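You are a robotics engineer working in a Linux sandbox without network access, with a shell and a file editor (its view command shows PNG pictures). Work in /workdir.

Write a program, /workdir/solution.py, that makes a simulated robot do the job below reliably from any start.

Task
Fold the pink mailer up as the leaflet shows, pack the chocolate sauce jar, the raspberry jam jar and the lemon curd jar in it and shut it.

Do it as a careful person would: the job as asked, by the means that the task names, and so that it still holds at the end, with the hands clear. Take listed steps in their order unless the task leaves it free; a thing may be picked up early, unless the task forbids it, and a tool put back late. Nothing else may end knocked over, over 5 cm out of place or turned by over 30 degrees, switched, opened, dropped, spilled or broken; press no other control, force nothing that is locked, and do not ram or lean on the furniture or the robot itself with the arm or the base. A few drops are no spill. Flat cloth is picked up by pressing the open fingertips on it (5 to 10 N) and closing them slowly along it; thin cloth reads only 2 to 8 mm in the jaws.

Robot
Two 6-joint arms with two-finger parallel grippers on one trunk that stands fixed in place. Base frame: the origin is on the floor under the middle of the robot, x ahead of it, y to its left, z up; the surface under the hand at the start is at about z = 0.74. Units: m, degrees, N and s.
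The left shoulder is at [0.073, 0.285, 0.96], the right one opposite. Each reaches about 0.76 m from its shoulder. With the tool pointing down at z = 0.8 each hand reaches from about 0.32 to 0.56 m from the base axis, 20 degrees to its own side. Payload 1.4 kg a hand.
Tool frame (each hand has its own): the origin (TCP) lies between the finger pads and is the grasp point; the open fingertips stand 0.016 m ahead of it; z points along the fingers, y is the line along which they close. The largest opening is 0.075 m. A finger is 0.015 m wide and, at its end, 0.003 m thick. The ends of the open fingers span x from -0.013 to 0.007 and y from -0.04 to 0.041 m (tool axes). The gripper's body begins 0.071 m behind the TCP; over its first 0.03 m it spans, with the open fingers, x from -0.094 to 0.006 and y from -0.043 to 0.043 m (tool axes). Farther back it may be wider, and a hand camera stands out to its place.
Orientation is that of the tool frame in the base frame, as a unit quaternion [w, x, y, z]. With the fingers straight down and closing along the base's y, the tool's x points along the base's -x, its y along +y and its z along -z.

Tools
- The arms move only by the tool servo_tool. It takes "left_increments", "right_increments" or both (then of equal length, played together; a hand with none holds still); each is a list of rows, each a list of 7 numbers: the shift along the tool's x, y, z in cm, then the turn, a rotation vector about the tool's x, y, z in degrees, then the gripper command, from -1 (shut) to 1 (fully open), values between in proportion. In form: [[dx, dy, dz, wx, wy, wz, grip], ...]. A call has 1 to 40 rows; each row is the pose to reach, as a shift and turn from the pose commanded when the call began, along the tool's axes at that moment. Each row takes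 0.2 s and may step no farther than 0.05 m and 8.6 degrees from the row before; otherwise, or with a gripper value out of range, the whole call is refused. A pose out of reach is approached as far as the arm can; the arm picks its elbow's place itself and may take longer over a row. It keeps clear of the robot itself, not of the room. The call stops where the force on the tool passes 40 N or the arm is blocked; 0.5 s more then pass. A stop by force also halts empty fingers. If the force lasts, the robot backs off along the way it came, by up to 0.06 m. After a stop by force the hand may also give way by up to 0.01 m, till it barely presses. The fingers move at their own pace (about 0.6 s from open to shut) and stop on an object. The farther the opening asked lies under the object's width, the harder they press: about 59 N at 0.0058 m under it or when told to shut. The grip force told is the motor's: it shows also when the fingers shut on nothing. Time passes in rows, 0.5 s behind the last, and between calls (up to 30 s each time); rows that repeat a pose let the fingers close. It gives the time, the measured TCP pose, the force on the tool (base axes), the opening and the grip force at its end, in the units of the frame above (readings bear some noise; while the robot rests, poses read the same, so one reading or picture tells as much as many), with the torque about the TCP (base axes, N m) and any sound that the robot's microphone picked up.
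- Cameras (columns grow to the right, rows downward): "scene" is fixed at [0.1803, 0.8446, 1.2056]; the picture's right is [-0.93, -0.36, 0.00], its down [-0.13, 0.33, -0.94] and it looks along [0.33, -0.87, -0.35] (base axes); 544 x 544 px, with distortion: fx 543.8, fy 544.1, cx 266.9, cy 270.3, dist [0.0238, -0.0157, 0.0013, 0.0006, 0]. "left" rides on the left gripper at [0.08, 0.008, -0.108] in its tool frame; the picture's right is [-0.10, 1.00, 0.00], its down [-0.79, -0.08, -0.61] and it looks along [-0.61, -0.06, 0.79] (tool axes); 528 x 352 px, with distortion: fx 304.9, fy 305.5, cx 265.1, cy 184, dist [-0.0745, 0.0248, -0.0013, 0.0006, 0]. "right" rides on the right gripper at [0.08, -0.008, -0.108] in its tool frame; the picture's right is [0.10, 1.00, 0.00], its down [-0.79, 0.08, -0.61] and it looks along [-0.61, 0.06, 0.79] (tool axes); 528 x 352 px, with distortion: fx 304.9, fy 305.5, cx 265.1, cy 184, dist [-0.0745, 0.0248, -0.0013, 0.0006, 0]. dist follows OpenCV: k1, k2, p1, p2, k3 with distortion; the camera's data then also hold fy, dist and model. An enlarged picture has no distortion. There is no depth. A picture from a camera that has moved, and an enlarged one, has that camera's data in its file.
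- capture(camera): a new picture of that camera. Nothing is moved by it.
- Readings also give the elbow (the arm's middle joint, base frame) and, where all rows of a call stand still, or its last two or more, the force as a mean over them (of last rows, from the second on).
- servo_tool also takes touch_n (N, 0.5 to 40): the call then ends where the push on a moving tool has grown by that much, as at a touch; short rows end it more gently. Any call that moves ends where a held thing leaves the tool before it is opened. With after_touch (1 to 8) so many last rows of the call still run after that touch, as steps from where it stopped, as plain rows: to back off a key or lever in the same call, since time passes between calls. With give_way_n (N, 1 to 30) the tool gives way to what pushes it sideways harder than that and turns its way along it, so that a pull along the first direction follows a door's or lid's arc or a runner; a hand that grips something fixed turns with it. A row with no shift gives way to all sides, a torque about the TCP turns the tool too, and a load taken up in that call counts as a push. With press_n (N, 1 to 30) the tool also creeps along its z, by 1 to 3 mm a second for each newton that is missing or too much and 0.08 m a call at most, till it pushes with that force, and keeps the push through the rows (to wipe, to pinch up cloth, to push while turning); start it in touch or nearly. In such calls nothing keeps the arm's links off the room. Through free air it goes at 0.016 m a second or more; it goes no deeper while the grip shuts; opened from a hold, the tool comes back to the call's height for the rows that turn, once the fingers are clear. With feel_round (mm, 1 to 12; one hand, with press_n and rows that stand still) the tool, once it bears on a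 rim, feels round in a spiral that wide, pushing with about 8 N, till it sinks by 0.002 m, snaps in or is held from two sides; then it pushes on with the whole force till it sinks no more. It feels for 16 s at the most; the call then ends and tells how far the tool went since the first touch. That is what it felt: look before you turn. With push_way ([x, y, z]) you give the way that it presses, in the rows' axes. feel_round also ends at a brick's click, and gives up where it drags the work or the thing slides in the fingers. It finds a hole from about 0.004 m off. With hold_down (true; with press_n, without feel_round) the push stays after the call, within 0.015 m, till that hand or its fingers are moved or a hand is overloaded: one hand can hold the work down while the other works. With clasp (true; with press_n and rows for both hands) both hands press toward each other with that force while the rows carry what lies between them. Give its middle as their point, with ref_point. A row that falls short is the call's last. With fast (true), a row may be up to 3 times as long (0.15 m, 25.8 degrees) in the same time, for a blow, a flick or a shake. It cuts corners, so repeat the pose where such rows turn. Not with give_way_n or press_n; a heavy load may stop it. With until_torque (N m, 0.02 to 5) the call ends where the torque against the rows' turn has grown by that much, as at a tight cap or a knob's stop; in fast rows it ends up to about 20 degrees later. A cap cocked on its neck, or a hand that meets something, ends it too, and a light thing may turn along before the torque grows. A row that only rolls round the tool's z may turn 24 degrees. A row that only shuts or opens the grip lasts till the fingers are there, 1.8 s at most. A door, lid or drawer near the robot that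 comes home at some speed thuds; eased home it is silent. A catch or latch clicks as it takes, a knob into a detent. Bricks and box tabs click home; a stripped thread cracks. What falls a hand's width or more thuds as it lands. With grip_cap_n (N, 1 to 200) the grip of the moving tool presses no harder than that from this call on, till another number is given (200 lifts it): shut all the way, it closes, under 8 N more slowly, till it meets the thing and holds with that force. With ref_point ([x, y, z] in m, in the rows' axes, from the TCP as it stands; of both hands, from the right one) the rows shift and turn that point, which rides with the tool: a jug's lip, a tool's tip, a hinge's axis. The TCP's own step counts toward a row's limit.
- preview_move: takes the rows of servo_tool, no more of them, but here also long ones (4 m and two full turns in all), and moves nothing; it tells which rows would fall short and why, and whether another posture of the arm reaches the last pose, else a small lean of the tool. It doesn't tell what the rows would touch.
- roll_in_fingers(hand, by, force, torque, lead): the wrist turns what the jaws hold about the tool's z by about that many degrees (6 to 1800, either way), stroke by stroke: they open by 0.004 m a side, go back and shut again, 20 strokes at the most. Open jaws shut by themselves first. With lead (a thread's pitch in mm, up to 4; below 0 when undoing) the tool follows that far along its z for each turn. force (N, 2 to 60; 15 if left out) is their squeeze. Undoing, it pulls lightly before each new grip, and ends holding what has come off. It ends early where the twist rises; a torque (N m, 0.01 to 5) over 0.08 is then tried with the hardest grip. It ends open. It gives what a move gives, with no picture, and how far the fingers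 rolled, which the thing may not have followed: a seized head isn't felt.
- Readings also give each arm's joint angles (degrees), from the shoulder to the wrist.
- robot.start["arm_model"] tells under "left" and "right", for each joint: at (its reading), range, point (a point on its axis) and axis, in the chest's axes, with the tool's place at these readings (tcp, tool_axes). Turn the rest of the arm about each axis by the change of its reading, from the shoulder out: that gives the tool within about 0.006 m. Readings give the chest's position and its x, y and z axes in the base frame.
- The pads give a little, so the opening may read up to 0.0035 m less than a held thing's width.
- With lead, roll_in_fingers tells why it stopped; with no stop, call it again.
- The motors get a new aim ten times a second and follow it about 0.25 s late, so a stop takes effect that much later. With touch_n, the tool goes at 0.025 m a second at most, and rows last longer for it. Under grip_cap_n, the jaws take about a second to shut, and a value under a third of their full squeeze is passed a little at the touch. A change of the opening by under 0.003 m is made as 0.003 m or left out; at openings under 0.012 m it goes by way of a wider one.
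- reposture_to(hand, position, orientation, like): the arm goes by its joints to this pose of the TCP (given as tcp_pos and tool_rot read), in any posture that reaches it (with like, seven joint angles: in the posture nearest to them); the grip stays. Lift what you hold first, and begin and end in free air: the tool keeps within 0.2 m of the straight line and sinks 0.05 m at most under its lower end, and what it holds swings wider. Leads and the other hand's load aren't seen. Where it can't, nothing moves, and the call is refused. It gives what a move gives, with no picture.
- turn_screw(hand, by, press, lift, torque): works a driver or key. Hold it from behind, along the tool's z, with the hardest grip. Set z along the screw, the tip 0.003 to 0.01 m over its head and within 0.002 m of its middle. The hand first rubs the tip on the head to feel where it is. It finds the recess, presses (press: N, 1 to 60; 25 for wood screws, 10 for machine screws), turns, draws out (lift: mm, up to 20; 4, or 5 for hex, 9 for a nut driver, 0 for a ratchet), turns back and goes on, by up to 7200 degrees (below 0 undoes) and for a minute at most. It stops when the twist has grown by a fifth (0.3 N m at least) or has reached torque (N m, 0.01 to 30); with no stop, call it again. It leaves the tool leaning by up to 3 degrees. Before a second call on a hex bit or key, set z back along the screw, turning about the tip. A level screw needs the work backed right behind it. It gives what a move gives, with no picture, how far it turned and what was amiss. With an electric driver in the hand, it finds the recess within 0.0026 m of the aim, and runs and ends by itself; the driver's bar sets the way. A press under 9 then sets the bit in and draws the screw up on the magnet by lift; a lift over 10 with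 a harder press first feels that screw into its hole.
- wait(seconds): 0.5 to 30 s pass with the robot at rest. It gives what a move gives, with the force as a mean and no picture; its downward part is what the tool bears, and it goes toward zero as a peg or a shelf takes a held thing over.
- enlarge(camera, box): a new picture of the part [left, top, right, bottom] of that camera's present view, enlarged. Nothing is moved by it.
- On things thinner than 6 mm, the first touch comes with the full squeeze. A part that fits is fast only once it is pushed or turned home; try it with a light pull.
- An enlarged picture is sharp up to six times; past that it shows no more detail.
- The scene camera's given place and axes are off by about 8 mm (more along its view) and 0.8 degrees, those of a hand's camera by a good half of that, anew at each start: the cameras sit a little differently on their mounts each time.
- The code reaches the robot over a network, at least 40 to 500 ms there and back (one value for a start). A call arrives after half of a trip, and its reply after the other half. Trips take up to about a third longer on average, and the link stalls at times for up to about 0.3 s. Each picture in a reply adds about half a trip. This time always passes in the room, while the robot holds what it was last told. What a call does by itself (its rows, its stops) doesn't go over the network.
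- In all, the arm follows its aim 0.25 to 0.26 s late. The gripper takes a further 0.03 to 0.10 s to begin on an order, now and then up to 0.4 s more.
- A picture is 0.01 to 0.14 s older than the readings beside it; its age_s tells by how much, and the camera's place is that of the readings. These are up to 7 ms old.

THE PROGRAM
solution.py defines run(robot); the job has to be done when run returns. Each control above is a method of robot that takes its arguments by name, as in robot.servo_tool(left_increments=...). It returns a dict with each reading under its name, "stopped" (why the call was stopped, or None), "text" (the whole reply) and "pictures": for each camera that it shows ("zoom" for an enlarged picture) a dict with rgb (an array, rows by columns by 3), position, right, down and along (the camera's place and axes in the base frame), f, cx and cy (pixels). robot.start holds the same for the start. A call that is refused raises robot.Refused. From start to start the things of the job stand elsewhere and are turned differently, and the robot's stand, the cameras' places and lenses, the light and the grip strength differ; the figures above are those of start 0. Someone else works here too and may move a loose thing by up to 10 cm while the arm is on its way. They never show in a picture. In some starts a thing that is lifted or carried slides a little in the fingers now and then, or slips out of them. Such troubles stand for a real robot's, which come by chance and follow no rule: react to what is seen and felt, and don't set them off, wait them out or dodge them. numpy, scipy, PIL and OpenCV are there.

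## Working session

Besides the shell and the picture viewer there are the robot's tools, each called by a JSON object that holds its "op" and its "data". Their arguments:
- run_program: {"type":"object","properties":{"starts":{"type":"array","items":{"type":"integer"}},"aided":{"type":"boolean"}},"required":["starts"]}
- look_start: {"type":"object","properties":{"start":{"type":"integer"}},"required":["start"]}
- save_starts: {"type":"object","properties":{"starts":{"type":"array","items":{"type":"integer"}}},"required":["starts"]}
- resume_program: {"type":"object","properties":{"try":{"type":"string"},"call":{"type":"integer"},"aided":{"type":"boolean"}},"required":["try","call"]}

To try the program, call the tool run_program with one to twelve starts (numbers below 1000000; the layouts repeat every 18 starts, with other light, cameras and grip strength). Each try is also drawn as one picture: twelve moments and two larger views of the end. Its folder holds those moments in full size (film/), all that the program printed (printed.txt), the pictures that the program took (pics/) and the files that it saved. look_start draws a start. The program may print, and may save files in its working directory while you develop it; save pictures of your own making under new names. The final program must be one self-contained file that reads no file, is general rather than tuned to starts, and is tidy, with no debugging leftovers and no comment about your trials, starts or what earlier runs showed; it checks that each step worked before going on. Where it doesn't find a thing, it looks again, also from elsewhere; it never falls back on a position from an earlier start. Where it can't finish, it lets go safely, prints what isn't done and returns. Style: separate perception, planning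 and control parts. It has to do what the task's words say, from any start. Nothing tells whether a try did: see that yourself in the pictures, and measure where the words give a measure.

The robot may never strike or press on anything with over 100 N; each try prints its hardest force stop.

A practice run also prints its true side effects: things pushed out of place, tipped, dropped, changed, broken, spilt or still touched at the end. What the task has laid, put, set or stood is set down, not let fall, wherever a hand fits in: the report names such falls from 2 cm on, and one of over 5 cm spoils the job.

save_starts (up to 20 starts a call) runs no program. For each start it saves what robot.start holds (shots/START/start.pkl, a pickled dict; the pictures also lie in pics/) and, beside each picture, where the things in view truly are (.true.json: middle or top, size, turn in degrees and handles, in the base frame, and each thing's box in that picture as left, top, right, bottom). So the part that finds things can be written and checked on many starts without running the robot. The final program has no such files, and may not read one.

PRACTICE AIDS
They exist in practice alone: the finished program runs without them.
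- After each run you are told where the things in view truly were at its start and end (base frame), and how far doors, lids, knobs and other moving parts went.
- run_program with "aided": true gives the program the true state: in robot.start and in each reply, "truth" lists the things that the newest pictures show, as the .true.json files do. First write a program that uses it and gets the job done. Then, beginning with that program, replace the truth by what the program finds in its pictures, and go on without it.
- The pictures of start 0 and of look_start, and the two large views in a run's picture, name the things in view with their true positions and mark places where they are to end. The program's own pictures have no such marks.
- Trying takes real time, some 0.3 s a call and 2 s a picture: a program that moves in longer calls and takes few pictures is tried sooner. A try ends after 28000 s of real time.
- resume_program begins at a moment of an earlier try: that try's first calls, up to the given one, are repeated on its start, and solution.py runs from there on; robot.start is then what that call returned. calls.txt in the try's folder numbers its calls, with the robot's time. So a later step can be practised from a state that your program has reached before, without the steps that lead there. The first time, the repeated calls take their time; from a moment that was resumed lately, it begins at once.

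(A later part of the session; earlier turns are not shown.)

{"op": "run_program", "data": {"starts": [0,1,2,3,4,5,6,7,8,9,10,11], "aided": true}}

```text
start 0: the program ran to its end; ended at 23 s after 4 calls; force stops 0; side effects: none; picture: runs/070_start0/film.png
truly, at the start (base frame, m): pink mailer middle [0.353, -0.105, 0.741], turned -123.0 degrees; chocolate sauce jar middle [0.418, -0.403, 0.759], turned 169.0 degrees; pink mailer inside top [0.356, -0.107, 0.743], turned -123.0 degrees; raspberry jam jar middle [0.463, 0.165, 0.759], turned 155.0 degrees; lemon curd jar middle [0.548, -0.35, 0.759], turned 49.0 degrees; pink mailer front wall middle [0.279, -0.057, 0.741], turned to 0.0 degrees (shut 90.0, open 0.0); pink mailer left front ear middle [0.348, 0.047, 0.741], turned to -0.0 degrees (shut 90.0, open 0.0); pink mailer left outer wall middle [0.426, 0.008, 0.741], turned to -0.0 degrees (shut 90.0, open 0.0); pink mailer right back ear middle [0.357, -0.257, 0.741], turned to 0.0 degrees (shut 90.0, open 0.0); pink mailer right inner wall middle [0.241, -0.276, 0.741], turned to 0.0 degrees (shut 90.0, open 0.0); pink mailer left wall top middle [0.445, 0.037, 0.741], turned to 0.0 degrees (shut 90.0, open 0.0); pink mailer right wall top middle [0.26, -0.247, 0.741], turned to 0.0 degrees (shut 90.0, open 0.0); pink mailer right outer wall middle [0.279, -0.218, 0.741], turned to -0.0 degrees (shut 90.0, open 0.0); pink mailer right lid wing middle [0.436, -0.297, 0.741], turned to 0.0 degrees (shut 90.0, open 0.0); pink mailer right front ear middle [0.212, -0.162, 0.741], turned to -0.0 degrees (shut 90.0, open 0.0); pink mailer left inner wall middle [0.464, 0.066, 0.741], turned to 0.0 degrees (shut 90.0, open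 0.0)
truly, at the end (base frame, m): pink mailer middle [0.353, -0.105, 0.741], turned -123.0 degrees; chocolate sauce jar middle [0.418, -0.403, 0.759], turned 169.0 degrees; pink mailer inside top [0.356, -0.107, 0.743], turned -123.0 degrees; raspberry jam jar middle [0.463, 0.165, 0.759], turned 155.0 degrees; lemon curd jar middle [0.548, -0.35, 0.759], turned 49.0 degrees; pink mailer front wall middle [0.279, -0.057, 0.741], turned to 0.0 degrees (shut 90.0, open 0.0); pink mailer left front ear middle [0.348, 0.047, 0.741], turned to -0.0 degrees (shut 90.0, open 0.0); pink mailer left outer wall middle [0.426, 0.008, 0.741], turned to -0.0 degrees (shut 90.0, open 0.0); pink mailer right back ear middle [0.357, -0.257, 0.741], turned to 0.0 degrees (shut 90.0, open 0.0); pink mailer right inner wall middle [0.241, -0.276, 0.741], turned to 0.0 degrees (shut 90.0, open 0.0); pink mailer left wall top middle [0.445, 0.037, 0.741], turned to 0.0 degrees (shut 90.0, open 0.0); pink mailer right wall top middle [0.26, -0.247, 0.741], turned to 0.0 degrees (shut 90.0, open 0.0); pink mailer right outer wall middle [0.279, -0.218, 0.741], turned to -0.0 degrees (shut 90.0, open 0.0); pink mailer right lid wing middle [0.436, -0.297, 0.741], turned to 0.0 degrees (shut 90.0, open 0.0); pink mailer right front ear middle [0.212, -0.162, 0.741], turned to -0.0 degrees (shut 90.0, open 0.0); pink mailer left inner wall middle [0.464, 0.066, 0.741], turned to 0.0 degrees (shut 90.0, open 0.0)
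truly, parts that move: pink mailer front wall turns from 90 (shut) to 0 (open) degrees: 0 at the start, 0 to 0 on the way, 0 at the end; pink mailer left front ear turns from 90 (shut) to 0 (open) degrees: -0 at the start, -0 to -0 on the way, -0 at the end; pink mailer left outer wall turns from 90 (shut) to 0 (open) degrees: -0 at the start, -0 to -0 on the way, -0 at the end; pink mailer right back ear turns from 90 (shut) to 0 (open) degrees: 0 at the start, 0 to 0 on the way, 0 at the end; pink mailer right inner wall turns from 90 (shut) to 0 (open) degrees: 0 at the start, 0 to 0 on the way, 0 at the end; pink mailer left wall top turns from 90 (shut) to 0 (open) degrees: 0 at the start, 0 to 0 on the way, 0 at the end; pink mailer right wall top turns from 90 (shut) to 0 (open) degrees: 0 at the start, 0 to 0 on the way, 0 at the end; pink mailer right outer wall turns from 90 (shut) to 0 (open) degrees: -0 at the start, -0 to -0 on the way, -0 at the end

start 1: the program ran to its end; ended at 22 s after 4 calls; force stops 0; side effects: none; picture: runs/070_start1/film.png
truly, at the start (base frame, m): pink mailer middle [0.327, 0.07, 0.741], turned -62.0 degrees; chocolate sauce jar middle [0.517, -0.195, 0.759], turned -117.0 degrees; pink mailer inside top [0.331, 0.072, 0.743], turned -62.0 degrees; raspberry jam jar middle [0.444, 0.39, 0.759], turned -170.0 degrees; lemon curd jar middle [0.612, -0.186, 0.759], turned 57.0 degrees; pink mailer left outer wall middle [0.264, 0.189, 0.741], turned to -0.0 degrees (shut 90.0, open 0.0); pink mailer left wall top middle [0.248, 0.22, 0.741], turned to 0.0 degrees (shut 90.0, open 0.0); pink mailer left back ear middle [0.345, 0.221, 0.741], turned to 0.0 degrees (shut 90.0, open 0.0); pink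 mailer left inner wall middle [0.232, 0.25, 0.741], turned to 0.0 degrees (shut 90.0, open 0.0); pink mailer left front ear middle [0.192, 0.14, 0.741], turned to -0.0 degrees (shut 90.0, open 0.0); pink mailer back wall middle [0.405, 0.111, 0.741], turned to -0.0 degrees (shut 90.0, open 0.0); pink mailer front wall middle [0.25, 0.029, 0.741], turned to 0.0 degrees (shut 90.0, open 0.0); pink mailer left lid wing middle [0.428, 0.254, 0.741], turned to 0.0 degrees (shut 90.0, open 0.0); pink mailer lid middle [0.481, 0.152, 0.741], turned to -0.0 degrees (shut 90.0, open 0.0); pink mailer right outer wall middle [0.39, -0.049, 0.741], turned to -0.0 degrees (shut 90.0, open 0.0); pink mailer right back ear middle [0.462, 0.0, 0.741], turned to 0.0 degrees (shut 90.0, open 0.0)
truly, at the end (base frame, m): pink mailer middle [0.327, 0.07, 0.741], turned -62.0 degrees; chocolate sauce jar middle [0.517, -0.195, 0.759], turned -117.0 degrees; pink mailer inside top [0.331, 0.072, 0.743], turned -62.0 degrees; raspberry jam jar middle [0.444, 0.39, 0.759], turned -170.0 degrees; lemon curd jar middle [0.612, -0.186, 0.759], turned 57.0 degrees; pink mailer left outer wall middle [0.264, 0.189, 0.741], turned to -0.0 degrees (shut 90.0, open 0.0); pink mailer left wall top middle [0.248, 0.22, 0.741], turned to 0.0 degrees (shut 90.0, open 0.0); pink mailer left back ear middle [0.345, 0.221, 0.741], turned to 0.0 degrees (shut 90.0, open 0.0); pink mailer left inner wall middle [0.232, 0.25, 0.741], turned to 0.0 degrees (shut 90.0, open 0.0); pink mailer left front ear middle [0.192, 0.14, 0.741], turned to -0.0 degrees (shut 90.0, open 0.0); pink mailer back wall middle [0.405, 0.111, 0.741], turned to -0.0 degrees (shut 90.0, open 0.0); pink mailer front wall middle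 [0.25, 0.029, 0.741], turned to 0.0 degrees (shut 90.0, open 0.0); pink mailer left lid wing middle [0.428, 0.254, 0.741], turned to 0.0 degrees (shut 90.0, open 0.0); pink mailer lid middle [0.481, 0.152, 0.741], turned to -0.0 degrees (shut 90.0, open 0.0); pink mailer right outer wall middle [0.39, -0.049, 0.741], turned to -0.0 degrees (shut 90.0, open 0.0); pink mailer right back ear middle [0.462, 0.0, 0.741], turned to 0.0 degrees (shut 90.0, open 0.0)
truly, parts that move: pink mailer left outer wall turns from 90 (shut) to 0 (open) degrees: -0 at the start, -0 to -0 on the way, -0 at the end; pink mailer left wall top turns from 90 (shut) to 0 (open) degrees: 0 at the start, 0 to 0 on the way, 0 at the end; pink mailer left back ear turns from 90 (shut) to 0 (open) degrees: 0 at the start, 0 to 0 on the way, 0 at the end; pink mailer left inner wall turns from 90 (shut) to 0 (open) degrees: 0 at the start, 0 to 0 on the way, 0 at the end; pink mailer left front ear turns from 90 (shut) to 0 (open) degrees: -0 at the start, -0 to -0 on the way, -0 at the end; pink mailer back wall turns from 90 (shut) to 0 (open) degrees: -0 at the start, -0 to -0 on the way, -0 at the end; pink mailer front wall turns from 90 (shut) to 0 (open) degrees: 0 at the start, 0 to 0 on the way, 0 at the end; pink mailer left lid wing turns from 90 (shut) to 0 (open) degrees: 0 at the start, 0 to 0 on the way, 0 at the end

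start 2: the program ran to its end; ended at 24 s after 4 calls; force stops 0; side effects: none; picture: runs/070_start2/film.png
truly, at the start (base frame, m): pink mailer middle [0.4, 0.119, 0.741], turned -91.0 degrees; chocolate sauce jar middle [0.558, -0.131, 0.759], turned -6.0 degrees; pink mailer inside top [0.404, 0.119, 0.743], turned -91.0 degrees; raspberry jam jar middle [0.402, 0.393, 0.759], turned 152.0 degrees; lemon curd jar middle [0.413, -0.25, 0.759], turned 11.0 degrees; pink mailer left front ear middle [0.315, 0.245, 0.741], turned to -0.0 degrees (shut 90.0, open 0.0); pink mailer left outer wall middle [0.401, 0.254, 0.741], turned to -0.0 degrees (shut 90.0, open 0.0); pink mailer front wall middle [0.312, 0.12, 0.741], turned to 0.0 degrees (shut 90.0, open 0.0); pink mailer left wall top middle [0.402, 0.289, 0.741], turned to 0.0 degrees (shut 90.0, open 0.0); pink mailer left inner wall middle [0.402, 0.323, 0.741], turned to 0.0 degrees (shut 90.0, open 0.0); pink mailer left back ear middle [0.488, 0.243, 0.741], turned to 0.0 degrees (shut 90.0, open 0.0); pink mailer back wall middle [0.488, 0.118, 0.741], turned to -0.0 degrees (shut 90.0, open 0.0); pink mailer right front ear middle [0.312, -0.005, 0.741], turned to -0.0 degrees (shut 90.0, open 0.0); pink mailer right outer wall middle [0.398, -0.016, 0.741], turned to -0.0 degrees (shut 90.0, open 0.0); pink mailer left lid wing middle [0.576, 0.233, 0.741], turned to 0.0 degrees (shut 90.0, open 0.0); pink mailer lid middle [0.574, 0.117, 0.741], turned to -0.0 degrees (shut 90.0, open 0.0)
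truly, at the end (base frame, m): pink mailer middle [0.4, 0.119, 0.741], turned -91.0 degrees; chocolate sauce jar middle [0.558, -0.131, 0.759], turned -6.0 degrees; pink mailer inside top [0.404, 0.119, 0.743], turned -91.0 degrees; raspberry jam jar middle [0.402, 0.393, 0.759], turned 152.0 degrees; lemon curd jar middle [0.413, -0.25, 0.759], turned 11.0 degrees; pink mailer left front ear middle [0.315, 0.245, 0.741], turned to -0.0 degrees (shut 90.0, open 0.0); pink mailer left outer wall middle [0.401, 0.254, 0.741], turned to -0.0 degrees (shut 90.0, open 0.0); pink mailer front wall middle [0.312, 0.12, 0.741], turned to 0.0 degrees (shut 90.0, open 0.0); pink mailer left wall top middle [0.402, 0.289, 0.741], turned to 0.0 degrees (shut 90.0, open 0.0); pink mailer left inner wall middle [0.402, 0.323, 0.741], turned to 0.0 degrees (shut 90.0, open 0.0); pink mailer left back ear middle [0.488, 0.243, 0.741], turned to 0.0 degrees (shut 90.0, open 0.0); pink mailer back wall middle [0.488, 0.118, 0.741], turned to -0.0 degrees (shut 90.0, open 0.0); pink mailer right front ear middle [0.312, -0.005, 0.741], turned to -0.0 degrees (shut 90.0, open 0.0); pink mailer right outer wall middle [0.398, -0.016, 0.741], turned to -0.0 degrees (shut 90.0, open 0.0); pink mailer left lid wing middle [0.576, 0.233, 0.741], turned to 0.0 degrees (shut 90.0, open 0.0); pink mailer lid middle [0.574, 0.117, 0.741], turned to -0.0 degrees (shut 90.0, open 0.0)
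truly, parts that move: pink mailer left front ear turns from 90 (shut) to 0 (open) degrees: -0 at the start, -0 to -0 on the way, -0 at the end; pink mailer left outer wall turns from 90 (shut) to 0 (open) degrees: -0 at the start, -0 to -0 on the way, -0 at the end; pink mailer front wall turns from 90 (shut) to 0 (open) degrees: 0 at the start, 0 to 0 on the way, 0 at the end; pink mailer left wall top turns from 90 (shut) to 0 (open) degrees: 0 at the start, 0 to 0 on the way, 0 at the end; pink mailer left inner wall turns from 90 (shut) to 0 (open) degrees: 0 at the start, 0 to 0 on the way, 0 at the end; pink mailer left back ear turns from 90 (shut) to 0 (open) degrees: 0 at the start, 0 to 0 on the way, 0 at the end; pink mailer back wall turns from 90 (shut) to 0 (open) degrees: -0 at the start, -0 to -0 on the way, -0 at the end; pink mailer right front ear turns from 90 (shut) to 0 (open) degrees: -0 at the start, -0 to -0 on the way, -0 at the end

start 3: the program ran to its end; ended at 23 s after 4 calls; force stops 0; side effects: none; picture: runs/070_start3/film.png
truly, at the start (base frame, m): pink mailer middle [0.305, -0.043, 0.741], turned -101.0 degrees; chocolate sauce jar middle [0.438, -0.284, 0.759], turned 9.0 degrees; pink mailer inside top [0.309, -0.043, 0.743], turned -101.0 degrees; raspberry jam jar middle [0.566, 0.319, 0.759], turned 98.0 degrees; lemon curd jar middle [0.668, -0.158, 0.759], turned -145.0 degrees; pink mailer left wall top middle [0.336, 0.124, 0.741], turned to 0.0 degrees (shut 90.0, open 0.0); pink mailer left outer wall middle [0.33, 0.09, 0.741], turned to -0.0 degrees (shut 90.0, open 0.0); pink mailer left inner wall middle [0.342, 0.158, 0.741], turned to 0.0 degrees (shut 90.0, open 0.0); pink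 mailer left front ear middle [0.243, 0.096, 0.741], turned to -0.0 degrees (shut 90.0, open 0.0); pink mailer left back ear middle [0.413, 0.064, 0.741], turned to 0.0 degrees (shut 90.0, open 0.0); pink mailer front wall middle [0.218, -0.026, 0.741], turned to 0.0 degrees (shut 90.0, open 0.0); pink mailer back wall middle [0.391, -0.059, 0.741], turned to -0.0 degrees (shut 90.0, open 0.0); pink mailer left lid wing middle [0.498, 0.038, 0.741], turned to 0.0 degrees (shut 90.0, open 0.0); pink mailer lid middle [0.476, -0.075, 0.741], turned to -0.0 degrees (shut 90.0, open 0.0); pink mailer right front ear middle [0.196, -0.149, 0.741], turned to -0.0 degrees (shut 90.0, open 0.0); pink mailer right outer wall middle [0.28, -0.175, 0.741], turned to -0.0 degrees (shut 90.0, open 0.0)
truly, at the end (base frame, m): pink mailer middle [0.305, -0.043, 0.741], turned -101.0 degrees; chocolate sauce jar middle [0.438, -0.284, 0.759], turned 9.0 degrees; pink mailer inside top [0.309, -0.043, 0.743], turned -101.0 degrees; raspberry jam jar middle [0.566, 0.319, 0.759], turned 98.0 degrees; lemon curd jar middle [0.668, -0.158, 0.759], turned -145.0 degrees; pink mailer left wall top middle [0.336, 0.124, 0.741], turned to 0.0 degrees (shut 90.0, open 0.0); pink mailer left outer wall middle [0.33, 0.09, 0.741], turned to -0.0 degrees (shut 90.0, open 0.0); pink mailer left inner wall middle [0.342, 0.158, 0.741], turned to 0.0 degrees (shut 90.0, open 0.0); pink mailer left front ear middle [0.243, 0.096, 0.741], turned to -0.0 degrees (shut 90.0, open 0.0); pink mailer left back ear middle [0.413, 0.064, 0.741], turned to 0.0 degrees (shut 90.0, open 0.0); pink mailer front wall middle [0.218, -0.026, 0.741], turned to 0.0 degrees (shut 90.0, open 0.0); pink mailer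 back wall middle [0.391, -0.059, 0.741], turned to -0.0 degrees (shut 90.0, open 0.0); pink mailer left lid wing middle [0.498, 0.038, 0.741], turned to 0.0 degrees (shut 90.0, open 0.0); pink mailer lid middle [0.476, -0.075, 0.741], turned to -0.0 degrees (shut 90.0, open 0.0); pink mailer right front ear middle [0.196, -0.149, 0.741], turned to -0.0 degrees (shut 90.0, open 0.0); pink mailer right outer wall middle [0.28, -0.175, 0.741], turned to -0.0 degrees (shut 90.0, open 0.0)
truly, parts that move: pink mailer left wall top turns from 90 (shut) to 0 (open) degrees: 0 at the start, 0 to 0 on the way, 0 at the end; pink mailer left outer wall turns from 90 (shut) to 0 (open) degrees: -0 at the start, -0 to -0 on the way, -0 at the end; pink mailer left inner wall turns from 90 (shut) to 0 (open) degrees: 0 at the start, 0 to 0 on the way, 0 at the end; pink mailer left front ear turns from 90 (shut) to 0 (open) degrees: -0 at the start, -0 to -0 on the way, -0 at the end; pink mailer left back ear turns from 90 (shut) to 0 (open) degrees: 0 at the start, 0 to 0 on the way, 0 at the end; pink mailer front wall turns from 90 (shut) to 0 (open) degrees: 0 at the start, 0 to 0 on the way, 0 at the end; pink mailer back wall turns from 90 (shut) to 0 (open) degrees: -0 at the start, -0 to -0 on the way, -0 at the end; pink mailer left lid wing turns from 90 (shut) to 0 (open) degrees: 0 at the start, 0 to 0 on the way, 0 at the end

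start 4: the program ran to its end; ended at 22 s after 4 calls; force stops 0; side effects: none; picture: runs/070_start4/film.png
truly, at the start (base frame, m): pink mailer middle [0.296, -0.073, 0.741], turned -66.0 degrees; chocolate sauce jar middle [0.501, -0.276, 0.759], turned -110.0 degrees; pink mailer inside top [0.3, -0.072, 0.743], turned -66.0 degrees; raspberry jam jar middle [0.463, 0.165, 0.759], turned -147.0 degrees; lemon curd jar middle [0.639, -0.221, 0.759], turned 109.0 degrees; pink mailer left outer wall middle [0.241, 0.049, 0.741], turned to -0.0 degrees (shut 90.0, open 0.0); pink mailer left back ear middle [0.324, 0.076, 0.741], turned to 0.0 degrees (shut 90.0, open 0.0); pink mailer left wall top middle [0.226, 0.081, 0.741], turned to 0.0 degrees (shut 90.0, open 0.0); pink mailer left inner wall middle [0.212, 0.112, 0.741], turned to 0.0 degrees (shut 90.0, open 0.0); pink mailer left front ear middle [0.166, 0.005, 0.741], turned to -0.0 degrees (shut 90.0, open 0.0); pink mailer back wall middle [0.377, -0.037, 0.741], turned to -0.0 degrees (shut 90.0, open 0.0); pink mailer left lid wing middle [0.408, 0.104, 0.741], turned to 0.0 degrees (shut 90.0, open 0.0); pink mailer front wall middle [0.216, -0.11, 0.741], turned to 0.0 degrees (shut 90.0, open 0.0); pink mailer right front ear middle [0.269, -0.223, 0.741], turned to -0.0 degrees (shut 90.0, open 0.0); pink mailer right outer wall middle [0.352, -0.196, 0.741], turned to -0.0 degrees (shut 90.0, open 0.0); pink mailer lid middle [0.455, -0.001, 0.741], turned to -0.0 degrees (shut 90.0, open 0.0)
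truly, at the end (base frame, m): pink mailer middle [0.296, -0.073, 0.741], turned -66.0 degrees; chocolate sauce jar middle [0.501, -0.276, 0.759], turned -110.0 degrees; pink mailer inside top [0.3, -0.072, 0.743], turned -66.0 degrees; raspberry jam jar middle [0.463, 0.165, 0.759], turned -147.0 degrees; lemon curd jar middle [0.639, -0.221, 0.759], turned 109.0 degrees; pink mailer left outer wall middle [0.241, 0.049, 0.741], turned to -0.0 degrees (shut 90.0, open 0.0); pink mailer left back ear middle [0.324, 0.076, 0.741], turned to 0.0 degrees (shut 90.0, open 0.0); pink mailer left wall top middle [0.226, 0.081, 0.741], turned to 0.0 degrees (shut 90.0, open 0.0); pink mailer left inner wall middle [0.212, 0.112, 0.741], turned to 0.0 degrees (shut 90.0, open 0.0); pink mailer left front ear middle [0.166, 0.005, 0.741], turned to -0.0 degrees (shut 90.0, open 0.0); pink mailer back wall middle [0.377, -0.037, 0.741], turned to -0.0 degrees (shut 90.0, open 0.0); pink mailer left lid wing middle [0.408, 0.104, 0.741], turned to 0.0 degrees (shut 90.0, open 0.0); pink mailer front wall middle [0.216, -0.11, 0.741], turned to 0.0 degrees (shut 90.0, open 0.0); pink mailer right front ear middle [0.269, -0.223, 0.741], turned to -0.0 degrees (shut 90.0, open 0.0); pink mailer right outer wall middle [0.352, -0.196, 0.741], turned to -0.0 degrees (shut 90.0, open 0.0); pink mailer lid middle [0.455, -0.001, 0.741], turned to -0.0 degrees (shut 90.0, open 0.0)
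truly, parts that move: pink mailer left outer wall turns from 90 (shut) to 0 (open) degrees: -0 at the start, -0 to -0 on the way, -0 at the end; pink mailer left back ear turns from 90 (shut) to 0 (open) degrees: 0 at the start, 0 to 0 on the way, 0 at the end; pink mailer left wall top turns from 90 (shut) to 0 (open) degrees: 0 at the start, 0 to 0 on the way, 0 at the end; pink mailer left inner wall turns from 90 (shut) to 0 (open) degrees: 0 at the start, 0 to 0 on the way, 0 at the end; pink mailer left front ear turns from 90 (shut) to 0 (open) degrees: -0 at the start, -0 to -0 on the way, -0 at the end; pink mailer back wall turns from 90 (shut) to 0 (open) degrees: -0 at the start, -0 to -0 on the way, -0 at the end; pink mailer left lid wing turns from 90 (shut) to 0 (open) degrees: 0 at the start, 0 to 0 on the way, 0 at the end; pink mailer front wall turns from 90 (shut) to 0 (open) degrees: 0 at the start, 0 to 0 on the way, 0 at the end

start 5: the program ran to its end; ended at 22 s after 4 calls; force stops 0; side effects: none; picture: runs/070_start5/film.png
truly, at the start (base frame, m): pink mailer middle [0.34, -0.016, 0.741], turned -63.0 degrees; chocolate sauce jar middle [0.579, -0.252, 0.759], turned 13.0 degrees; pink mailer inside top [0.343, -0.014, 0.743], turned -63.0 degrees; raspberry jam jar middle [0.323, 0.317, 0.759], turned -99.0 degrees; lemon curd jar middle [0.363, -0.368, 0.759], turned -80.0 degrees; pink mailer right inner wall middle [0.431, -0.198, 0.741], turned to 0.0 degrees (shut 90.0, open 0.0); pink mailer right wall top middle [0.416, -0.168, 0.741], turned to 0.0 degrees (shut 90.0, open 0.0); pink mailer right front ear middle [0.318, -0.167, 0.741], turned to -0.0 degrees (shut 90.0, open 0.0); pink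 mailer left outer wall middle [0.279, 0.105, 0.741], turned to -0.0 degrees (shut 90.0, open 0.0); pink mailer right outer wall middle [0.4, -0.136, 0.741], turned to -0.0 degrees (shut 90.0, open 0.0); pink mailer left back ear middle [0.361, 0.135, 0.741], turned to 0.0 degrees (shut 90.0, open 0.0); pink mailer left wall top middle [0.263, 0.136, 0.741], turned to 0.0 degrees (shut 90.0, open 0.0); pink mailer left inner wall middle [0.248, 0.166, 0.741], turned to 0.0 degrees (shut 90.0, open 0.0); pink mailer back wall middle [0.418, 0.024, 0.741], turned to -0.0 degrees (shut 90.0, open 0.0); pink mailer left lid wing middle [0.444, 0.166, 0.741], turned to 0.0 degrees (shut 90.0, open 0.0); pink mailer right back ear middle [0.473, -0.088, 0.741], turned to 0.0 degrees (shut 90.0, open 0.0)
truly, at the end (base frame, m): pink mailer middle [0.34, -0.016, 0.741], turned -63.0 degrees; chocolate sauce jar middle [0.579, -0.252, 0.759], turned 13.0 degrees; pink mailer inside top [0.343, -0.014, 0.743], turned -63.0 degrees; raspberry jam jar middle [0.323, 0.317, 0.759], turned -99.0 degrees; lemon curd jar middle [0.363, -0.368, 0.759], turned -80.0 degrees; pink mailer right inner wall middle [0.431, -0.198, 0.741], turned to 0.0 degrees (shut 90.0, open 0.0); pink mailer right wall top middle [0.416, -0.168, 0.741], turned to 0.0 degrees (shut 90.0, open 0.0); pink mailer right front ear middle [0.318, -0.167, 0.741], turned to -0.0 degrees (shut 90.0, open 0.0); pink mailer left outer wall middle [0.279, 0.105, 0.741], turned to -0.0 degrees (shut 90.0, open 0.0); pink mailer right outer wall middle [0.4, -0.136, 0.741], turned to -0.0 degrees (shut 90.0, open 0.0); pink mailer left back ear middle [0.361, 0.135, 0.741], turned to 0.0 degrees (shut 90.0, open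 0.0); pink mailer left wall top middle [0.263, 0.136, 0.741], turned to 0.0 degrees (shut 90.0, open 0.0); pink mailer left inner wall middle [0.248, 0.166, 0.741], turned to 0.0 degrees (shut 90.0, open 0.0); pink mailer back wall middle [0.418, 0.024, 0.741], turned to -0.0 degrees (shut 90.0, open 0.0); pink mailer left lid wing middle [0.444, 0.166, 0.741], turned to 0.0 degrees (shut 90.0, open 0.0); pink mailer right back ear middle [0.473, -0.088, 0.741], turned to 0.0 degrees (shut 90.0, open 0.0)
truly, parts that move: pink mailer right inner wall turns from 90 (shut) to 0 (open) degrees: 0 at the start, 0 to 0 on the way, 0 at the end; pink mailer right wall top turns from 90 (shut) to 0 (open) degrees: 0 at the start, 0 to 0 on the way, 0 at the end; pink mailer right front ear turns from 90 (shut) to 0 (open) degrees: -0 at the start, -0 to -0 on the way, -0 at the end; pink mailer left outer wall turns from 90 (shut) to 0 (open) degrees: -0 at the start, -0 to -0 on the way, -0 at the end; pink mailer right outer wall turns from 90 (shut) to 0 (open) degrees: -0 at the start, -0 to -0 on the way, -0 at the end; pink mailer left back ear turns from 90 (shut) to 0 (open) degrees: 0 at the start, 0 to 0 on the way, 0 at the end; pink mailer left wall top turns from 90 (shut) to 0 (open) degrees: 0 at the start, 0 to 0 on the way, 0 at the end; pink mailer left inner wall turns from 90 (shut) to 0 (open) degrees: 0 at the start, 0 to 0 on the way, 0 at the end

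start 6: the program ran to its end; ended at 23 s after 4 calls; force stops 0; side effects: none; picture: runs/070_start6/film.png
truly, at the start (base frame, m): pink mailer middle [0.304, -0.095, 0.741], turned -72.0 degrees; chocolate sauce jar middle [0.478, -0.391, 0.759], turned -12.0 degrees; pink mailer inside top [0.308, -0.093, 0.743], turned -72.0 degrees; raspberry jam jar middle [0.448, 0.233, 0.759], turned -64.0 degrees; lemon curd jar middle [0.565, -0.253, 0.759], turned 125.0 degrees; pink mailer left back ear middle [0.348, 0.051, 0.741], turned to 0.0 degrees (shut 90.0, open 0.0); pink mailer left outer wall middle [0.263, 0.034, 0.741], turned to -0.0 degrees (shut 90.0, open 0.0); pink mailer left wall top middle [0.252, 0.067, 0.741], turned to 0.0 degrees (shut 90.0, open 0.0); pink mailer left inner wall middle [0.242, 0.1, 0.741], turned to 0.0 degrees (shut 90.0, open 0.0); pink mailer left lid wing middle [0.435, 0.068, 0.741], turned to 0.0 degrees (shut 90.0, open 0.0); pink mailer back wall middle [0.388, -0.068, 0.741], turned to -0.0 degrees (shut 90.0, open 0.0); pink mailer left front ear middle [0.183, -0.002, 0.741], turned to -0.0 degrees (shut 90.0, open 0.0); pink mailer right outer wall middle [0.345, -0.223, 0.741], turned to -0.0 degrees (shut 90.0, open 0.0); pink mailer right wall top middle [0.355, -0.256, 0.741], turned to 0.0 degrees (shut 90.0, open 0.0); pink mailer right front ear middle [0.259, -0.24, 0.741], turned to -0.0 degrees (shut 90.0, open 0.0); pink mailer right inner wall middle [0.366, -0.289, 0.741], turned to 0.0 degrees (shut 90.0, open 0.0)
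truly, at the end (base frame, m): pink mailer middle [0.304, -0.095, 0.741], turned -72.0 degrees; chocolate sauce jar middle [0.478, -0.391, 0.759], turned -12.0 degrees; pink mailer inside top [0.308, -0.093, 0.743], turned -72.0 degrees; raspberry jam jar middle [0.448, 0.233, 0.759], turned -64.0 degrees; lemon curd jar middle [0.565, -0.253, 0.759], turned 125.0 degrees; pink mailer left back ear middle [0.348, 0.051, 0.741], turned to 0.0 degrees (shut 90.0, open 0.0); pink mailer left outer wall middle [0.263, 0.034, 0.741], turned to -0.0 degrees (shut 90.0, open 0.0); pink mailer left wall top middle [0.252, 0.067, 0.741], turned to 0.0 degrees (shut 90.0, open 0.0); pink mailer left inner wall middle [0.242, 0.1, 0.741], turned to 0.0 degrees (shut 90.0, open 0.0); pink mailer left lid wing middle [0.435, 0.068, 0.741], turned to 0.0 degrees (shut 90.0, open 0.0); pink mailer back wall middle [0.388, -0.068, 0.741], turned to -0.0 degrees (shut 90.0, open 0.0); pink mailer left front ear middle [0.183, -0.002, 0.741], turned to -0.0 degrees (shut 90.0, open 0.0); pink mailer right outer wall middle [0.345, -0.223, 0.741], turned to -0.0 degrees (shut 90.0, open 0.0); pink mailer right wall top middle [0.355, -0.256, 0.741], turned to 0.0 degrees (shut 90.0, open 0.0); pink mailer right front ear middle [0.259, -0.24, 0.741], turned to -0.0 degrees (shut 90.0, open 0.0); pink mailer right inner wall middle [0.366, -0.289, 0.741], turned to 0.0 degrees (shut 90.0, open 0.0)
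truly, parts that move: pink mailer left back ear turns from 90 (shut) to 0 (open) degrees: 0 at the start, 0 to 0 on the way, 0 at the end; pink mailer left outer wall turns from 90 (shut) to 0 (open) degrees: -0 at the start, -0 to -0 on the way, -0 at the end; pink mailer left wall top turns from 90 (shut) to 0 (open) degrees: 0 at the start, 0 to 0 on the way, 0 at the end; pink mailer left inner wall turns from 90 (shut) to 0 (open) degrees: 0 at the start, 0 to 0 on the way, 0 at the end; pink mailer left lid wing turns from 90 (shut) to 0 (open) degrees: 0 at the start, 0 to 0 on the way, 0 at the end; pink mailer back wall turns from 90 (shut) to 0 (open) degrees: -0 at the start, -0 to -0 on the way, -0 at the end; pink mailer left front ear turns from 90 (shut) to 0 (open) degrees: -0 at the start, -0 to -0 on the way, -0 at the end; pink mailer right outer wall turns from 90 (shut) to 0 (open) degrees: -0 at the start, -0 to -0 on the way, -0 at the end

start 7: the program ran to its end; ended at 23 s after 4 calls; force stops 0; side effects: none; picture: runs/070_start7/film.png
truly, at the start (base frame, m): pink mailer middle [0.354, -0.07, 0.741], turned -98.0 degrees; chocolate sauce jar middle [0.476, -0.276, 0.759], turned 74.0 degrees; pink mailer inside top [0.358, -0.07, 0.743], turned -98.0 degrees; raspberry jam jar middle [0.366, 0.314, 0.759], turned -156.0 degrees; lemon curd jar middle [0.587, -0.261, 0.759], turned -57.0 degrees; pink mailer left front ear middle [0.286, 0.066, 0.741], turned to -0.0 degrees (shut 90.0, open 0.0); pink mailer left outer wall middle [0.373, 0.064, 0.741], turned to -0.0 degrees (shut 90.0, open 0.0); pink mailer front wall middle [0.268, -0.057, 0.741], turned to 0.0 degrees (shut 90.0, open 0.0);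 pink mailer left wall top middle [0.378, 0.099, 0.741], turned to 0.0 degrees (shut 90.0, open 0.0); pink mailer left inner wall middle [0.383, 0.133, 0.741], turned to 0.0 degrees (shut 90.0, open 0.0); pink mailer left back ear middle [0.458, 0.042, 0.741], turned to 0.0 degrees (shut 90.0, open 0.0); pink mailer back wall middle [0.442, -0.082, 0.741], turned to -0.0 degrees (shut 90.0, open 0.0); pink mailer right front ear middle [0.251, -0.181, 0.741], turned to -0.0 degrees (shut 90.0, open 0.0); pink mailer right inner wall middle [0.326, -0.272, 0.741], turned to 0.0 degrees (shut 90.0, open 0.0); pink mailer right outer wall middle [0.335, -0.203, 0.741], turned to -0.0 degrees (shut 90.0, open 0.0); pink mailer left lid wing middle [0.544, 0.02, 0.741], turned to 0.0 degrees (shut 90.0, open 0.0)
truly, at the end (base frame, m): pink mailer middle [0.354, -0.07, 0.741], turned -98.0 degrees; chocolate sauce jar middle [0.476, -0.276, 0.759], turned 74.0 degrees; pink mailer inside top [0.358, -0.07, 0.743], turned -98.0 degrees; raspberry jam jar middle [0.366, 0.314, 0.759], turned -156.0 degrees; lemon curd jar middle [0.587, -0.261, 0.759], turned -57.0 degrees; pink mailer left front ear middle [0.286, 0.066, 0.741], turned to -0.0 degrees (shut 90.0, open 0.0); pink mailer left outer wall middle [0.373, 0.064, 0.741], turned to -0.0 degrees (shut 90.0, open 0.0); pink mailer front wall middle [0.268, -0.057, 0.741], turned to 0.0 degrees (shut 90.0, open 0.0); pink mailer left wall top middle [0.378, 0.099, 0.741], turned to 0.0 degrees (shut 90.0, open 0.0); pink mailer left inner wall middle [0.383, 0.133, 0.741], turned to 0.0 degrees (shut 90.0, open 0.0); pink mailer left back ear middle [0.458, 0.042, 0.741], turned to 0.0 degrees (shut 90.0, open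 0.0); pink mailer back wall middle [0.442, -0.082, 0.741], turned to -0.0 degrees (shut 90.0, open 0.0); pink mailer right front ear middle [0.251, -0.181, 0.741], turned to -0.0 degrees (shut 90.0, open 0.0); pink mailer right inner wall middle [0.326, -0.272, 0.741], turned to 0.0 degrees (shut 90.0, open 0.0); pink mailer right outer wall middle [0.335, -0.203, 0.741], turned to -0.0 degrees (shut 90.0, open 0.0); pink mailer left lid wing middle [0.544, 0.02, 0.741], turned to 0.0 degrees (shut 90.0, open 0.0)
truly, parts that move: pink mailer left front ear turns from 90 (shut) to 0 (open) degrees: -0 at the start, -0 to -0 on the way, -0 at the end; pink mailer left outer wall turns from 90 (shut) to 0 (open) degrees: -0 at the start, -0 to -0 on the way, -0 at the end; pink mailer front wall turns from 90 (shut) to 0 (open) degrees: 0 at the start, 0 to 0 on the way, 0 at the end; pink mailer left wall top turns from 90 (shut) to 0 (open) degrees: 0 at the start, 0 to 0 on the way, 0 at the end; pink mailer left inner wall turns from 90 (shut) to 0 (open) degrees: 0 at the start, 0 to 0 on the way, 0 at the end; pink mailer left back ear turns from 90 (shut) to 0 (open) degrees: 0 at the start, 0 to 0 on the way, 0 at the end; pink mailer back wall turns from 90 (shut) to 0 (open) degrees: -0 at the start, -0 to -0 on the way, -0 at the end; pink mailer right front ear turns from 90 (shut) to 0 (open) degrees: -0 at the start, -0 to -0 on the way, -0 at the end

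start 8: the program ran to its end; ended at 22 s after 4 calls; force stops 0; side effects: none; picture: runs/070_start8/film.png
truly, at the start (base frame, m): pink mailer middle [0.308, 0.031, 0.741], turned -91.0 degrees; chocolate sauce jar middle [0.445, -0.166, 0.759], turned 17.0 degrees; pink mailer inside top [0.312, 0.031, 0.743], turned -91.0 degrees; raspberry jam jar middle [0.532, 0.355, 0.759], turned -63.0 degrees; lemon curd jar middle [0.673, -0.127, 0.759], turned -131.0 degrees; pink mailer right outer wall middle [0.304, -0.104, 0.741], turned to -0.0 degrees (shut 90.0, open 0.0); pink mailer left outer wall middle [0.311, 0.166, 0.741], turned to -0.0 degrees (shut 90.0, open 0.0); pink mailer right wall top middle [0.303, -0.139, 0.741], turned to 0.0 degrees (shut 90.0, open 0.0); pink mailer right back ear middle [0.391, -0.096, 0.741], turned to 0.0 degrees (shut 90.0, open 0.0); pink mailer left wall top middle [0.312, 0.201, 0.741], turned to 0.0 degrees (shut 90.0, open 0.0); pink mailer right inner wall middle [0.302, -0.173, 0.741], turned to 0.0 degrees (shut 90.0, open 0.0); pink mailer left front ear middle [0.224, 0.158, 0.741], turned to -0.0 degrees (shut 90.0, open 0.0); pink mailer left back ear middle [0.397, 0.154, 0.741], turned to 0.0 degrees (shut 90.0, open 0.0); pink mailer right front ear middle [0.218, -0.092, 0.741], turned to -0.0 degrees (shut 90.0, open 0.0); pink mailer left inner wall middle [0.313, 0.235, 0.741], turned to 0.0 degrees (shut 90.0, open 0.0); pink mailer front wall middle [0.22, 0.033, 0.741], turned to 0.0 degrees (shut 90.0, open 0.0)
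truly, at the end (base frame, m): pink mailer middle [0.308, 0.031, 0.741], turned -91.0 degrees; chocolate sauce jar middle [0.445, -0.166, 0.759], turned 17.0 degrees; pink mailer inside top [0.312, 0.031, 0.743], turned -91.0 degrees; raspberry jam jar middle [0.532, 0.355, 0.759], turned -63.0 degrees; lemon curd jar middle [0.673, -0.127, 0.759], turned -131.0 degrees; pink mailer right outer wall middle [0.304, -0.104, 0.741], turned to -0.0 degrees (shut 90.0, open 0.0); pink mailer right wall top middle [0.303, -0.139, 0.741], turned to 0.0 degrees (shut 90.0, open 0.0); pink mailer left outer wall middle [0.311, 0.166, 0.741], turned to -0.0 degrees (shut 90.0, open 0.0); pink mailer right back ear middle [0.391, -0.096, 0.741], turned to 0.0 degrees (shut 90.0, open 0.0); pink mailer left wall top middle [0.312, 0.201, 0.741], turned to 0.0 degrees (shut 90.0, open 0.0); pink mailer right inner wall middle [0.302, -0.173, 0.741], turned to 0.0 degrees (shut 90.0, open 0.0); pink mailer left front ear middle [0.224, 0.158, 0.741], turned to -0.0 degrees (shut 90.0, open 0.0); pink mailer left back ear middle [0.397, 0.154, 0.741], turned to 0.0 degrees (shut 90.0, open 0.0); pink mailer right front ear middle [0.218, -0.092, 0.741], turned to -0.0 degrees (shut 90.0, open 0.0); pink mailer left inner wall middle [0.313, 0.235, 0.741], turned to 0.0 degrees (shut 90.0, open 0.0); pink mailer front wall middle [0.22, 0.033, 0.741], turned to 0.0 degrees (shut 90.0, open 0.0)
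truly, parts that move: pink mailer right outer wall turns from 90 (shut) to 0 (open) degrees: -0 at the start, -0 to -0 on the way, -0 at the end; pink mailer left outer wall turns from 90 (shut) to 0 (open) degrees: -0 at the start, -0 to -0 on the way, -0 at the end; pink mailer right wall top turns from 90 (shut) to 0 (open) degrees: 0 at the start, 0 to 0 on the way, 0 at the end; pink mailer right back ear turns from 90 (shut) to 0 (open) degrees: 0 at the start, 0 to 0 on the way, 0 at the end; pink mailer left wall top turns from 90 (shut) to 0 (open) degrees: 0 at the start, 0 to 0 on the way, 0 at the end; pink mailer right inner wall turns from 90 (shut) to 0 (open) degrees: 0 at the start, 0 to 0 on the way, 0 at the end; pink mailer left front ear turns from 90 (shut) to 0 (open) degrees: -0 at the start, -0 to -0 on the way, -0 at the end; pink mailer left back ear turns from 90 (shut) to 0 (open) degrees: 0 at the start, 0 to 0 on the way, 0 at the end

start 9: the program ran to its end; ended at 22 s after 4 calls; force stops 0; side effects: none; picture: runs/070_start9/film.png
truly, at the start (base frame, m): pink mailer middle [0.32, 0.003, 0.741], turned -96.0 degrees; chocolate sauce jar middle [0.465, -0.246, 0.759], turned 82.0 degrees; pink mailer inside top [0.324, 0.003, 0.743], turned -96.0 degrees; raspberry jam jar middle [0.472, 0.331, 0.759], turned -133.0 degrees; lemon curd jar middle [0.571, -0.195, 0.759], turned -107.0 degrees; pink mailer left outer wall middle [0.333, 0.137, 0.741], turned to -0.0 degrees (shut 90.0, open 0.0); pink mailer left wall top middle [0.337, 0.172, 0.741], turned to 0.0 degrees (shut 90.0, open 0.0); pink mailer left front ear middle [0.246, 0.136, 0.741], turned to -0.0 degrees (shut 90.0, open 0.0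); pink mailer left inner wall middle [0.341, 0.206, 0.741], turned to 0.0 degrees (shut 90.0, open 0.0); pink mailer left back ear middle [0.419, 0.119, 0.741], turned to 0.0 degrees (shut 90.0, open 0.0); pink mailer front wall middle [0.232, 0.012, 0.741], turned to 0.0 degrees (shut 90.0, open 0.0); pink mailer back wall middle [0.407, -0.006, 0.741], turned to -0.0 degrees (shut 90.0, open 0.0); pink mailer left lid wing middle [0.505, 0.1, 0.741], turned to 0.0 degrees (shut 90.0, open 0.0); pink mailer right inner wall middle [0.299, -0.2, 0.741], turned to 0.0 degrees (shut 90.0, open 0.0); pink mailer lid middle [0.493, -0.015, 0.741], turned to -0.0 degrees (shut 90.0, open 0.0); pink mailer right wall top middle [0.302, -0.166, 0.741], turned to 0.0 degrees (shut 90.0, open 0.0)
truly, at the end (base frame, m): pink mailer middle [0.32, 0.003, 0.741], turned -96.0 degrees; chocolate sauce jar middle [0.465, -0.246, 0.759], turned 82.0 degrees; pink mailer inside top [0.324, 0.003, 0.743], turned -96.0 degrees; raspberry jam jar middle [0.472, 0.331, 0.759], turned -133.0 degrees; lemon curd jar middle [0.571, -0.195, 0.759], turned -107.0 degrees; pink mailer left outer wall middle [0.333, 0.137, 0.741], turned to -0.0 degrees (shut 90.0, open 0.0); pink mailer left wall top middle [0.337, 0.172, 0.741], turned to 0.0 degrees (shut 90.0, open 0.0); pink mailer left front ear middle [0.246, 0.136, 0.741], turned to -0.0 degrees (shut 90.0, open 0.0); pink mailer left inner wall middle [0.341, 0.206, 0.741], turned to 0.0 degrees (shut 90.0, open 0.0); pink mailer left back ear middle [0.419, 0.119, 0.741], turned to 0.0 degrees (shut 90.0, open 0.0); pink mailer front wall middle [0.232, 0.012, 0.741], turned to 0.0 degrees (shut 90.0, open 0.0); pink mailer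 back wall middle [0.407, -0.006, 0.741], turned to -0.0 degrees (shut 90.0, open 0.0); pink mailer left lid wing middle [0.505, 0.1, 0.741], turned to 0.0 degrees (shut 90.0, open 0.0); pink mailer right inner wall middle [0.299, -0.2, 0.741], turned to 0.0 degrees (shut 90.0, open 0.0); pink mailer lid middle [0.493, -0.015, 0.741], turned to -0.0 degrees (shut 90.0, open 0.0); pink mailer right wall top middle [0.302, -0.166, 0.741], turned to 0.0 degrees (shut 90.0, open 0.0)
truly, parts that move: pink mailer left outer wall turns from 90 (shut) to 0 (open) degrees: -0 at the start, -0 to -0 on the way, -0 at the end; pink mailer left wall top turns from 90 (shut) to 0 (open) degrees: 0 at the start, 0 to 0 on the way, 0 at the end; pink mailer left front ear turns from 90 (shut) to 0 (open) degrees: -0 at the start, -0 to -0 on the way, -0 at the end; pink mailer left inner wall turns from 90 (shut) to 0 (open) degrees: 0 at the start, 0 to 0 on the way, 0 at the end; pink mailer left back ear turns from 90 (shut) to 0 (open) degrees: 0 at the start, 0 to 0 on the way, 0 at the end; pink mailer front wall turns from 90 (shut) to 0 (open) degrees: 0 at the start, 0 to 0 on the way, 0 at the end; pink mailer back wall turns from 90 (shut) to 0 (open) degrees: -0 at the start, -0 to -0 on the way, -0 at the end; pink mailer left lid wing turns from 90 (shut) to 0 (open) degrees: 0 at the start, 0 to 0 on the way, 0 at the end

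start 10: the program ran to its end; ended at 23 s after 4 calls; force stops 0; side effects: none; picture: runs/070_start10/film.png
truly, at the start (base frame, m): pink mailer middle [0.257, -0.124, 0.741], turned -98.0 degrees; chocolate sauce jar middle [0.477, -0.53, 0.759], turned -128.0 degrees; pink mailer inside top [0.261, -0.124, 0.743], turned -98.0 degrees; raspberry jam jar middle [0.398, 0.117, 0.759], turned 70.0 degrees; lemon curd jar middle [0.627, -0.243, 0.759], turned 54.0 degrees; pink mailer left outer wall middle [0.277, 0.01, 0.741], turned to -0.0 degrees (shut 90.0, open 0.0); pink mailer left wall top middle [0.282, 0.044, 0.741], turned to 0.0 degrees (shut 90.0, open 0.0); pink mailer right inner wall middle [0.227, -0.326, 0.741], turned to 0.0 degrees (shut 90.0, open 0.0); pink mailer left inner wall middle [0.287, 0.078, 0.741], turned to 0.0 degrees (shut 90.0, open 0.0); pink mailer right wall top middle [0.232, -0.292, 0.741], turned to 0.0 degrees (shut 90.0, open 0.0); pink mailer left back ear middle [0.361, -0.013, 0.741], turned to 0.0 degrees (shut 90.0, open 0.0); pink mailer left front ear middle [0.189, 0.012, 0.741], turned to -0.0 degrees (shut 90.0, open 0.0); pink mailer right outer wall middle [0.237, -0.257, 0.741], turned to -0.0 degrees (shut 90.0, open 0.0); pink mailer right back ear middle [0.324, -0.26, 0.741], turned to 0.0 degrees (shut 90.0, open 0.0); pink mailer right lid wing middle [0.413, -0.264, 0.741], turned to 0.0 degrees (shut 90.0, open 0.0); pink mailer back wall middle [0.344, -0.137, 0.741], turned to -0.0 degrees (shut 90.0, open 0.0)
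truly, at the end (base frame, m): pink mailer middle [0.257, -0.124, 0.741], turned -98.0 degrees; chocolate sauce jar middle [0.477, -0.53, 0.759], turned -128.0 degrees; pink mailer inside top [0.261, -0.124, 0.743], turned -98.0 degrees; raspberry jam jar middle [0.398, 0.117, 0.759], turned 70.0 degrees; lemon curd jar middle [0.627, -0.243, 0.759], turned 54.0 degrees; pink mailer left outer wall middle [0.277, 0.01, 0.741], turned to -0.0 degrees (shut 90.0, open 0.0); pink mailer left wall top middle [0.282, 0.044, 0.741], turned to 0.0 degrees (shut 90.0, open 0.0); pink mailer right inner wall middle [0.227, -0.326, 0.741], turned to 0.0 degrees (shut 90.0, open 0.0); pink mailer left inner wall middle [0.287, 0.078, 0.741], turned to 0.0 degrees (shut 90.0, open 0.0); pink mailer right wall top middle [0.232, -0.292, 0.741], turned to 0.0 degrees (shut 90.0, open 0.0); pink mailer left back ear middle [0.361, -0.013, 0.741], turned to 0.0 degrees (shut 90.0, open 0.0); pink mailer right outer wall middle [0.237, -0.257, 0.741], turned to -0.0 degrees (shut 90.0, open 0.0); pink mailer left front ear middle [0.189, 0.012, 0.741], turned to -0.0 degrees (shut 90.0, open 0.0); pink mailer right back ear middle [0.324, -0.26, 0.741], turned to 0.0 degrees (shut 90.0, open 0.0); pink mailer right lid wing middle [0.413, -0.264, 0.741], turned to 0.0 degrees (shut 90.0, open 0.0); pink mailer back wall middle [0.344, -0.137, 0.741], turned to -0.0 degrees (shut 90.0, open 0.0)
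truly, parts that move: pink mailer left outer wall turns from 90 (shut) to 0 (open) degrees: -0 at the start, -0 to -0 on the way, -0 at the end; pink mailer left wall top turns from 90 (shut) to 0 (open) degrees: 0 at the start, 0 to 0 on the way, 0 at the end; pink mailer right inner wall turns from 90 (shut) to 0 (open) degrees: 0 at the start, 0 to 0 on the way, 0 at the end; pink mailer left inner wall turns from 90 (shut) to 0 (open) degrees: 0 at the start, 0 to 0 on the way, 0 at the end; pink mailer right wall top turns from 90 (shut) to 0 (open) degrees: 0 at the start, 0 to 0 on the way, 0 at the end; pink mailer left back ear turns from 90 (shut) to 0 (open) degrees: 0 at the start, 0 to 0 on the way, 0 at the end; pink mailer left front ear turns from 90 (shut) to 0 (open) degrees: -0 at the start, -0 to -0 on the way, -0 at the end; pink mailer right outer wall turns from 90 (shut) to 0 (open) degrees: -0 at the start, -0 to -0 on the way, -0 at the end

start 11: the program ran to its end; ended at 22 s after 4 calls; force stops 0; side effects: none; picture: runs/070_start11/film.png
truly, at the start (base frame, m): pink mailer middle [0.348, 0.031, 0.741], turned -81.0 degrees; chocolate sauce jar middle [0.43, -0.247, 0.759], turned -38.0 degrees; pink mailer inside top [0.352, 0.032, 0.743], turned -81.0 degrees; raspberry jam jar middle [0.458, 0.316, 0.759], turned -17.0 degrees; lemon curd jar middle [0.513, -0.184, 0.759], turned 174.0 degrees; pink mailer left outer wall middle [0.327, 0.165, 0.741], turned to -0.0 degrees (shut 90.0, open 0.0); pink mailer left wall top middle [0.322, 0.199, 0.741], turned to 0.0 degrees (shut 90.0, open 0.0); pink mailer left back ear middle [0.414, 0.169, 0.741], turned to 0.0 degrees (shut 90.0, open 0.0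); pink mailer left inner wall middle [0.316, 0.233, 0.741], turned to 0.0 degrees (shut 90.0, open 0.0); pink mailer left front ear middle [0.243, 0.141, 0.741], turned to -0.0 degrees (shut 90.0, open 0.0); pink mailer back wall middle [0.436, 0.045, 0.741], turned to -0.0 degrees (shut 90.0, open 0.0); pink mailer left lid wing middle [0.503, 0.173, 0.741], turned to 0.0 degrees (shut 90.0, open 0.0); pink mailer front wall middle [0.262, 0.018, 0.741], turned to 0.0 degrees (shut 90.0, open 0.0); pink mailer lid middle [0.521, 0.059, 0.741], turned to -0.0 degrees (shut 90.0, open 0.0); pink mailer right back ear middle [0.454, -0.078, 0.741], turned to 0.0 degrees (shut 90.0, open 0.0); pink mailer tuck flap middle [0.602, 0.072, 0.741], turned to -0.0 degrees (shut 90.0, open 0.0)
truly, at the end (base frame, m): pink mailer middle [0.348, 0.031, 0.741], turned -81.0 degrees; chocolate sauce jar middle [0.43, -0.247, 0.759], turned -38.0 degrees; pink mailer inside top [0.352, 0.032, 0.743], turned -81.0 degrees; raspberry jam jar middle [0.458, 0.316, 0.759], turned -17.0 degrees; lemon curd jar middle [0.513, -0.184, 0.759], turned 174.0 degrees; pink mailer left outer wall middle [0.327, 0.165, 0.741], turned to -0.0 degrees (shut 90.0, open 0.0); pink mailer left wall top middle [0.322, 0.199, 0.741], turned to 0.0 degrees (shut 90.0, open 0.0); pink mailer left back ear middle [0.414, 0.169, 0.741], turned to 0.0 degrees (shut 90.0, open 0.0); pink mailer left inner wall middle [0.316, 0.233, 0.741], turned to 0.0 degrees (shut 90.0, open 0.0); pink mailer left front ear middle [0.243, 0.141, 0.741], turned to -0.0 degrees (shut 90.0, open 0.0); pink mailer back wall middle [0.436, 0.045, 0.741], turned to -0.0 degrees (shut 90.0, open 0.0); pink mailer left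 lid wing middle [0.503, 0.173, 0.741], turned to 0.0 degrees (shut 90.0, open 0.0); pink mailer front wall middle [0.262, 0.018, 0.741], turned to 0.0 degrees (shut 90.0, open 0.0); pink mailer lid middle [0.521, 0.059, 0.741], turned to -0.0 degrees (shut 90.0, open 0.0); pink mailer right back ear middle [0.454, -0.078, 0.741], turned to 0.0 degrees (shut 90.0, open 0.0); pink mailer tuck flap middle [0.602, 0.072, 0.741], turned to -0.0 degrees (shut 90.0, open 0.0)
truly, parts that move: pink mailer left outer wall turns from 90 (shut) to 0 (open) degrees: -0 at the start, -0 to -0 on the way, -0 at the end; pink mailer left wall top turns from 90 (shut) to 0 (open) degrees: 0 at the start, 0 to 0 on the way, 0 at the end; pink mailer left back ear turns from 90 (shut) to 0 (open) degrees: 0 at the start, 0 to 0 on the way, 0 at the end; pink mailer left inner wall turns from 90 (shut) to 0 (open) degrees: 0 at the start, 0 to 0 on the way, 0 at the end; pink mailer left front ear turns from 90 (shut) to 0 (open) degrees: -0 at the start, -0 to -0 on the way, -0 at the end; pink mailer back wall turns from 90 (shut) to 0 (open) degrees: -0 at the start, -0 to -0 on the way, -0 at the end; pink mailer left lid wing turns from 90 (shut) to 0 (open) degrees: 0 at the start, 0 to 0 on the way, 0 at the end; pink mailer front wall turns from 90 (shut) to 0 (open) degrees: 0 at the start, 0 to 0 on the way, 0 at the end
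```

```bash
cd /workdir && cat runs/070_*/log.txt | tr '\n' '|'
```

```text
2243 26|2241 30|2242 37|2314 34|2311 33|2280 32|2277 32|2281 25|2282 31|2242 33|2318 35|2312 33|
```

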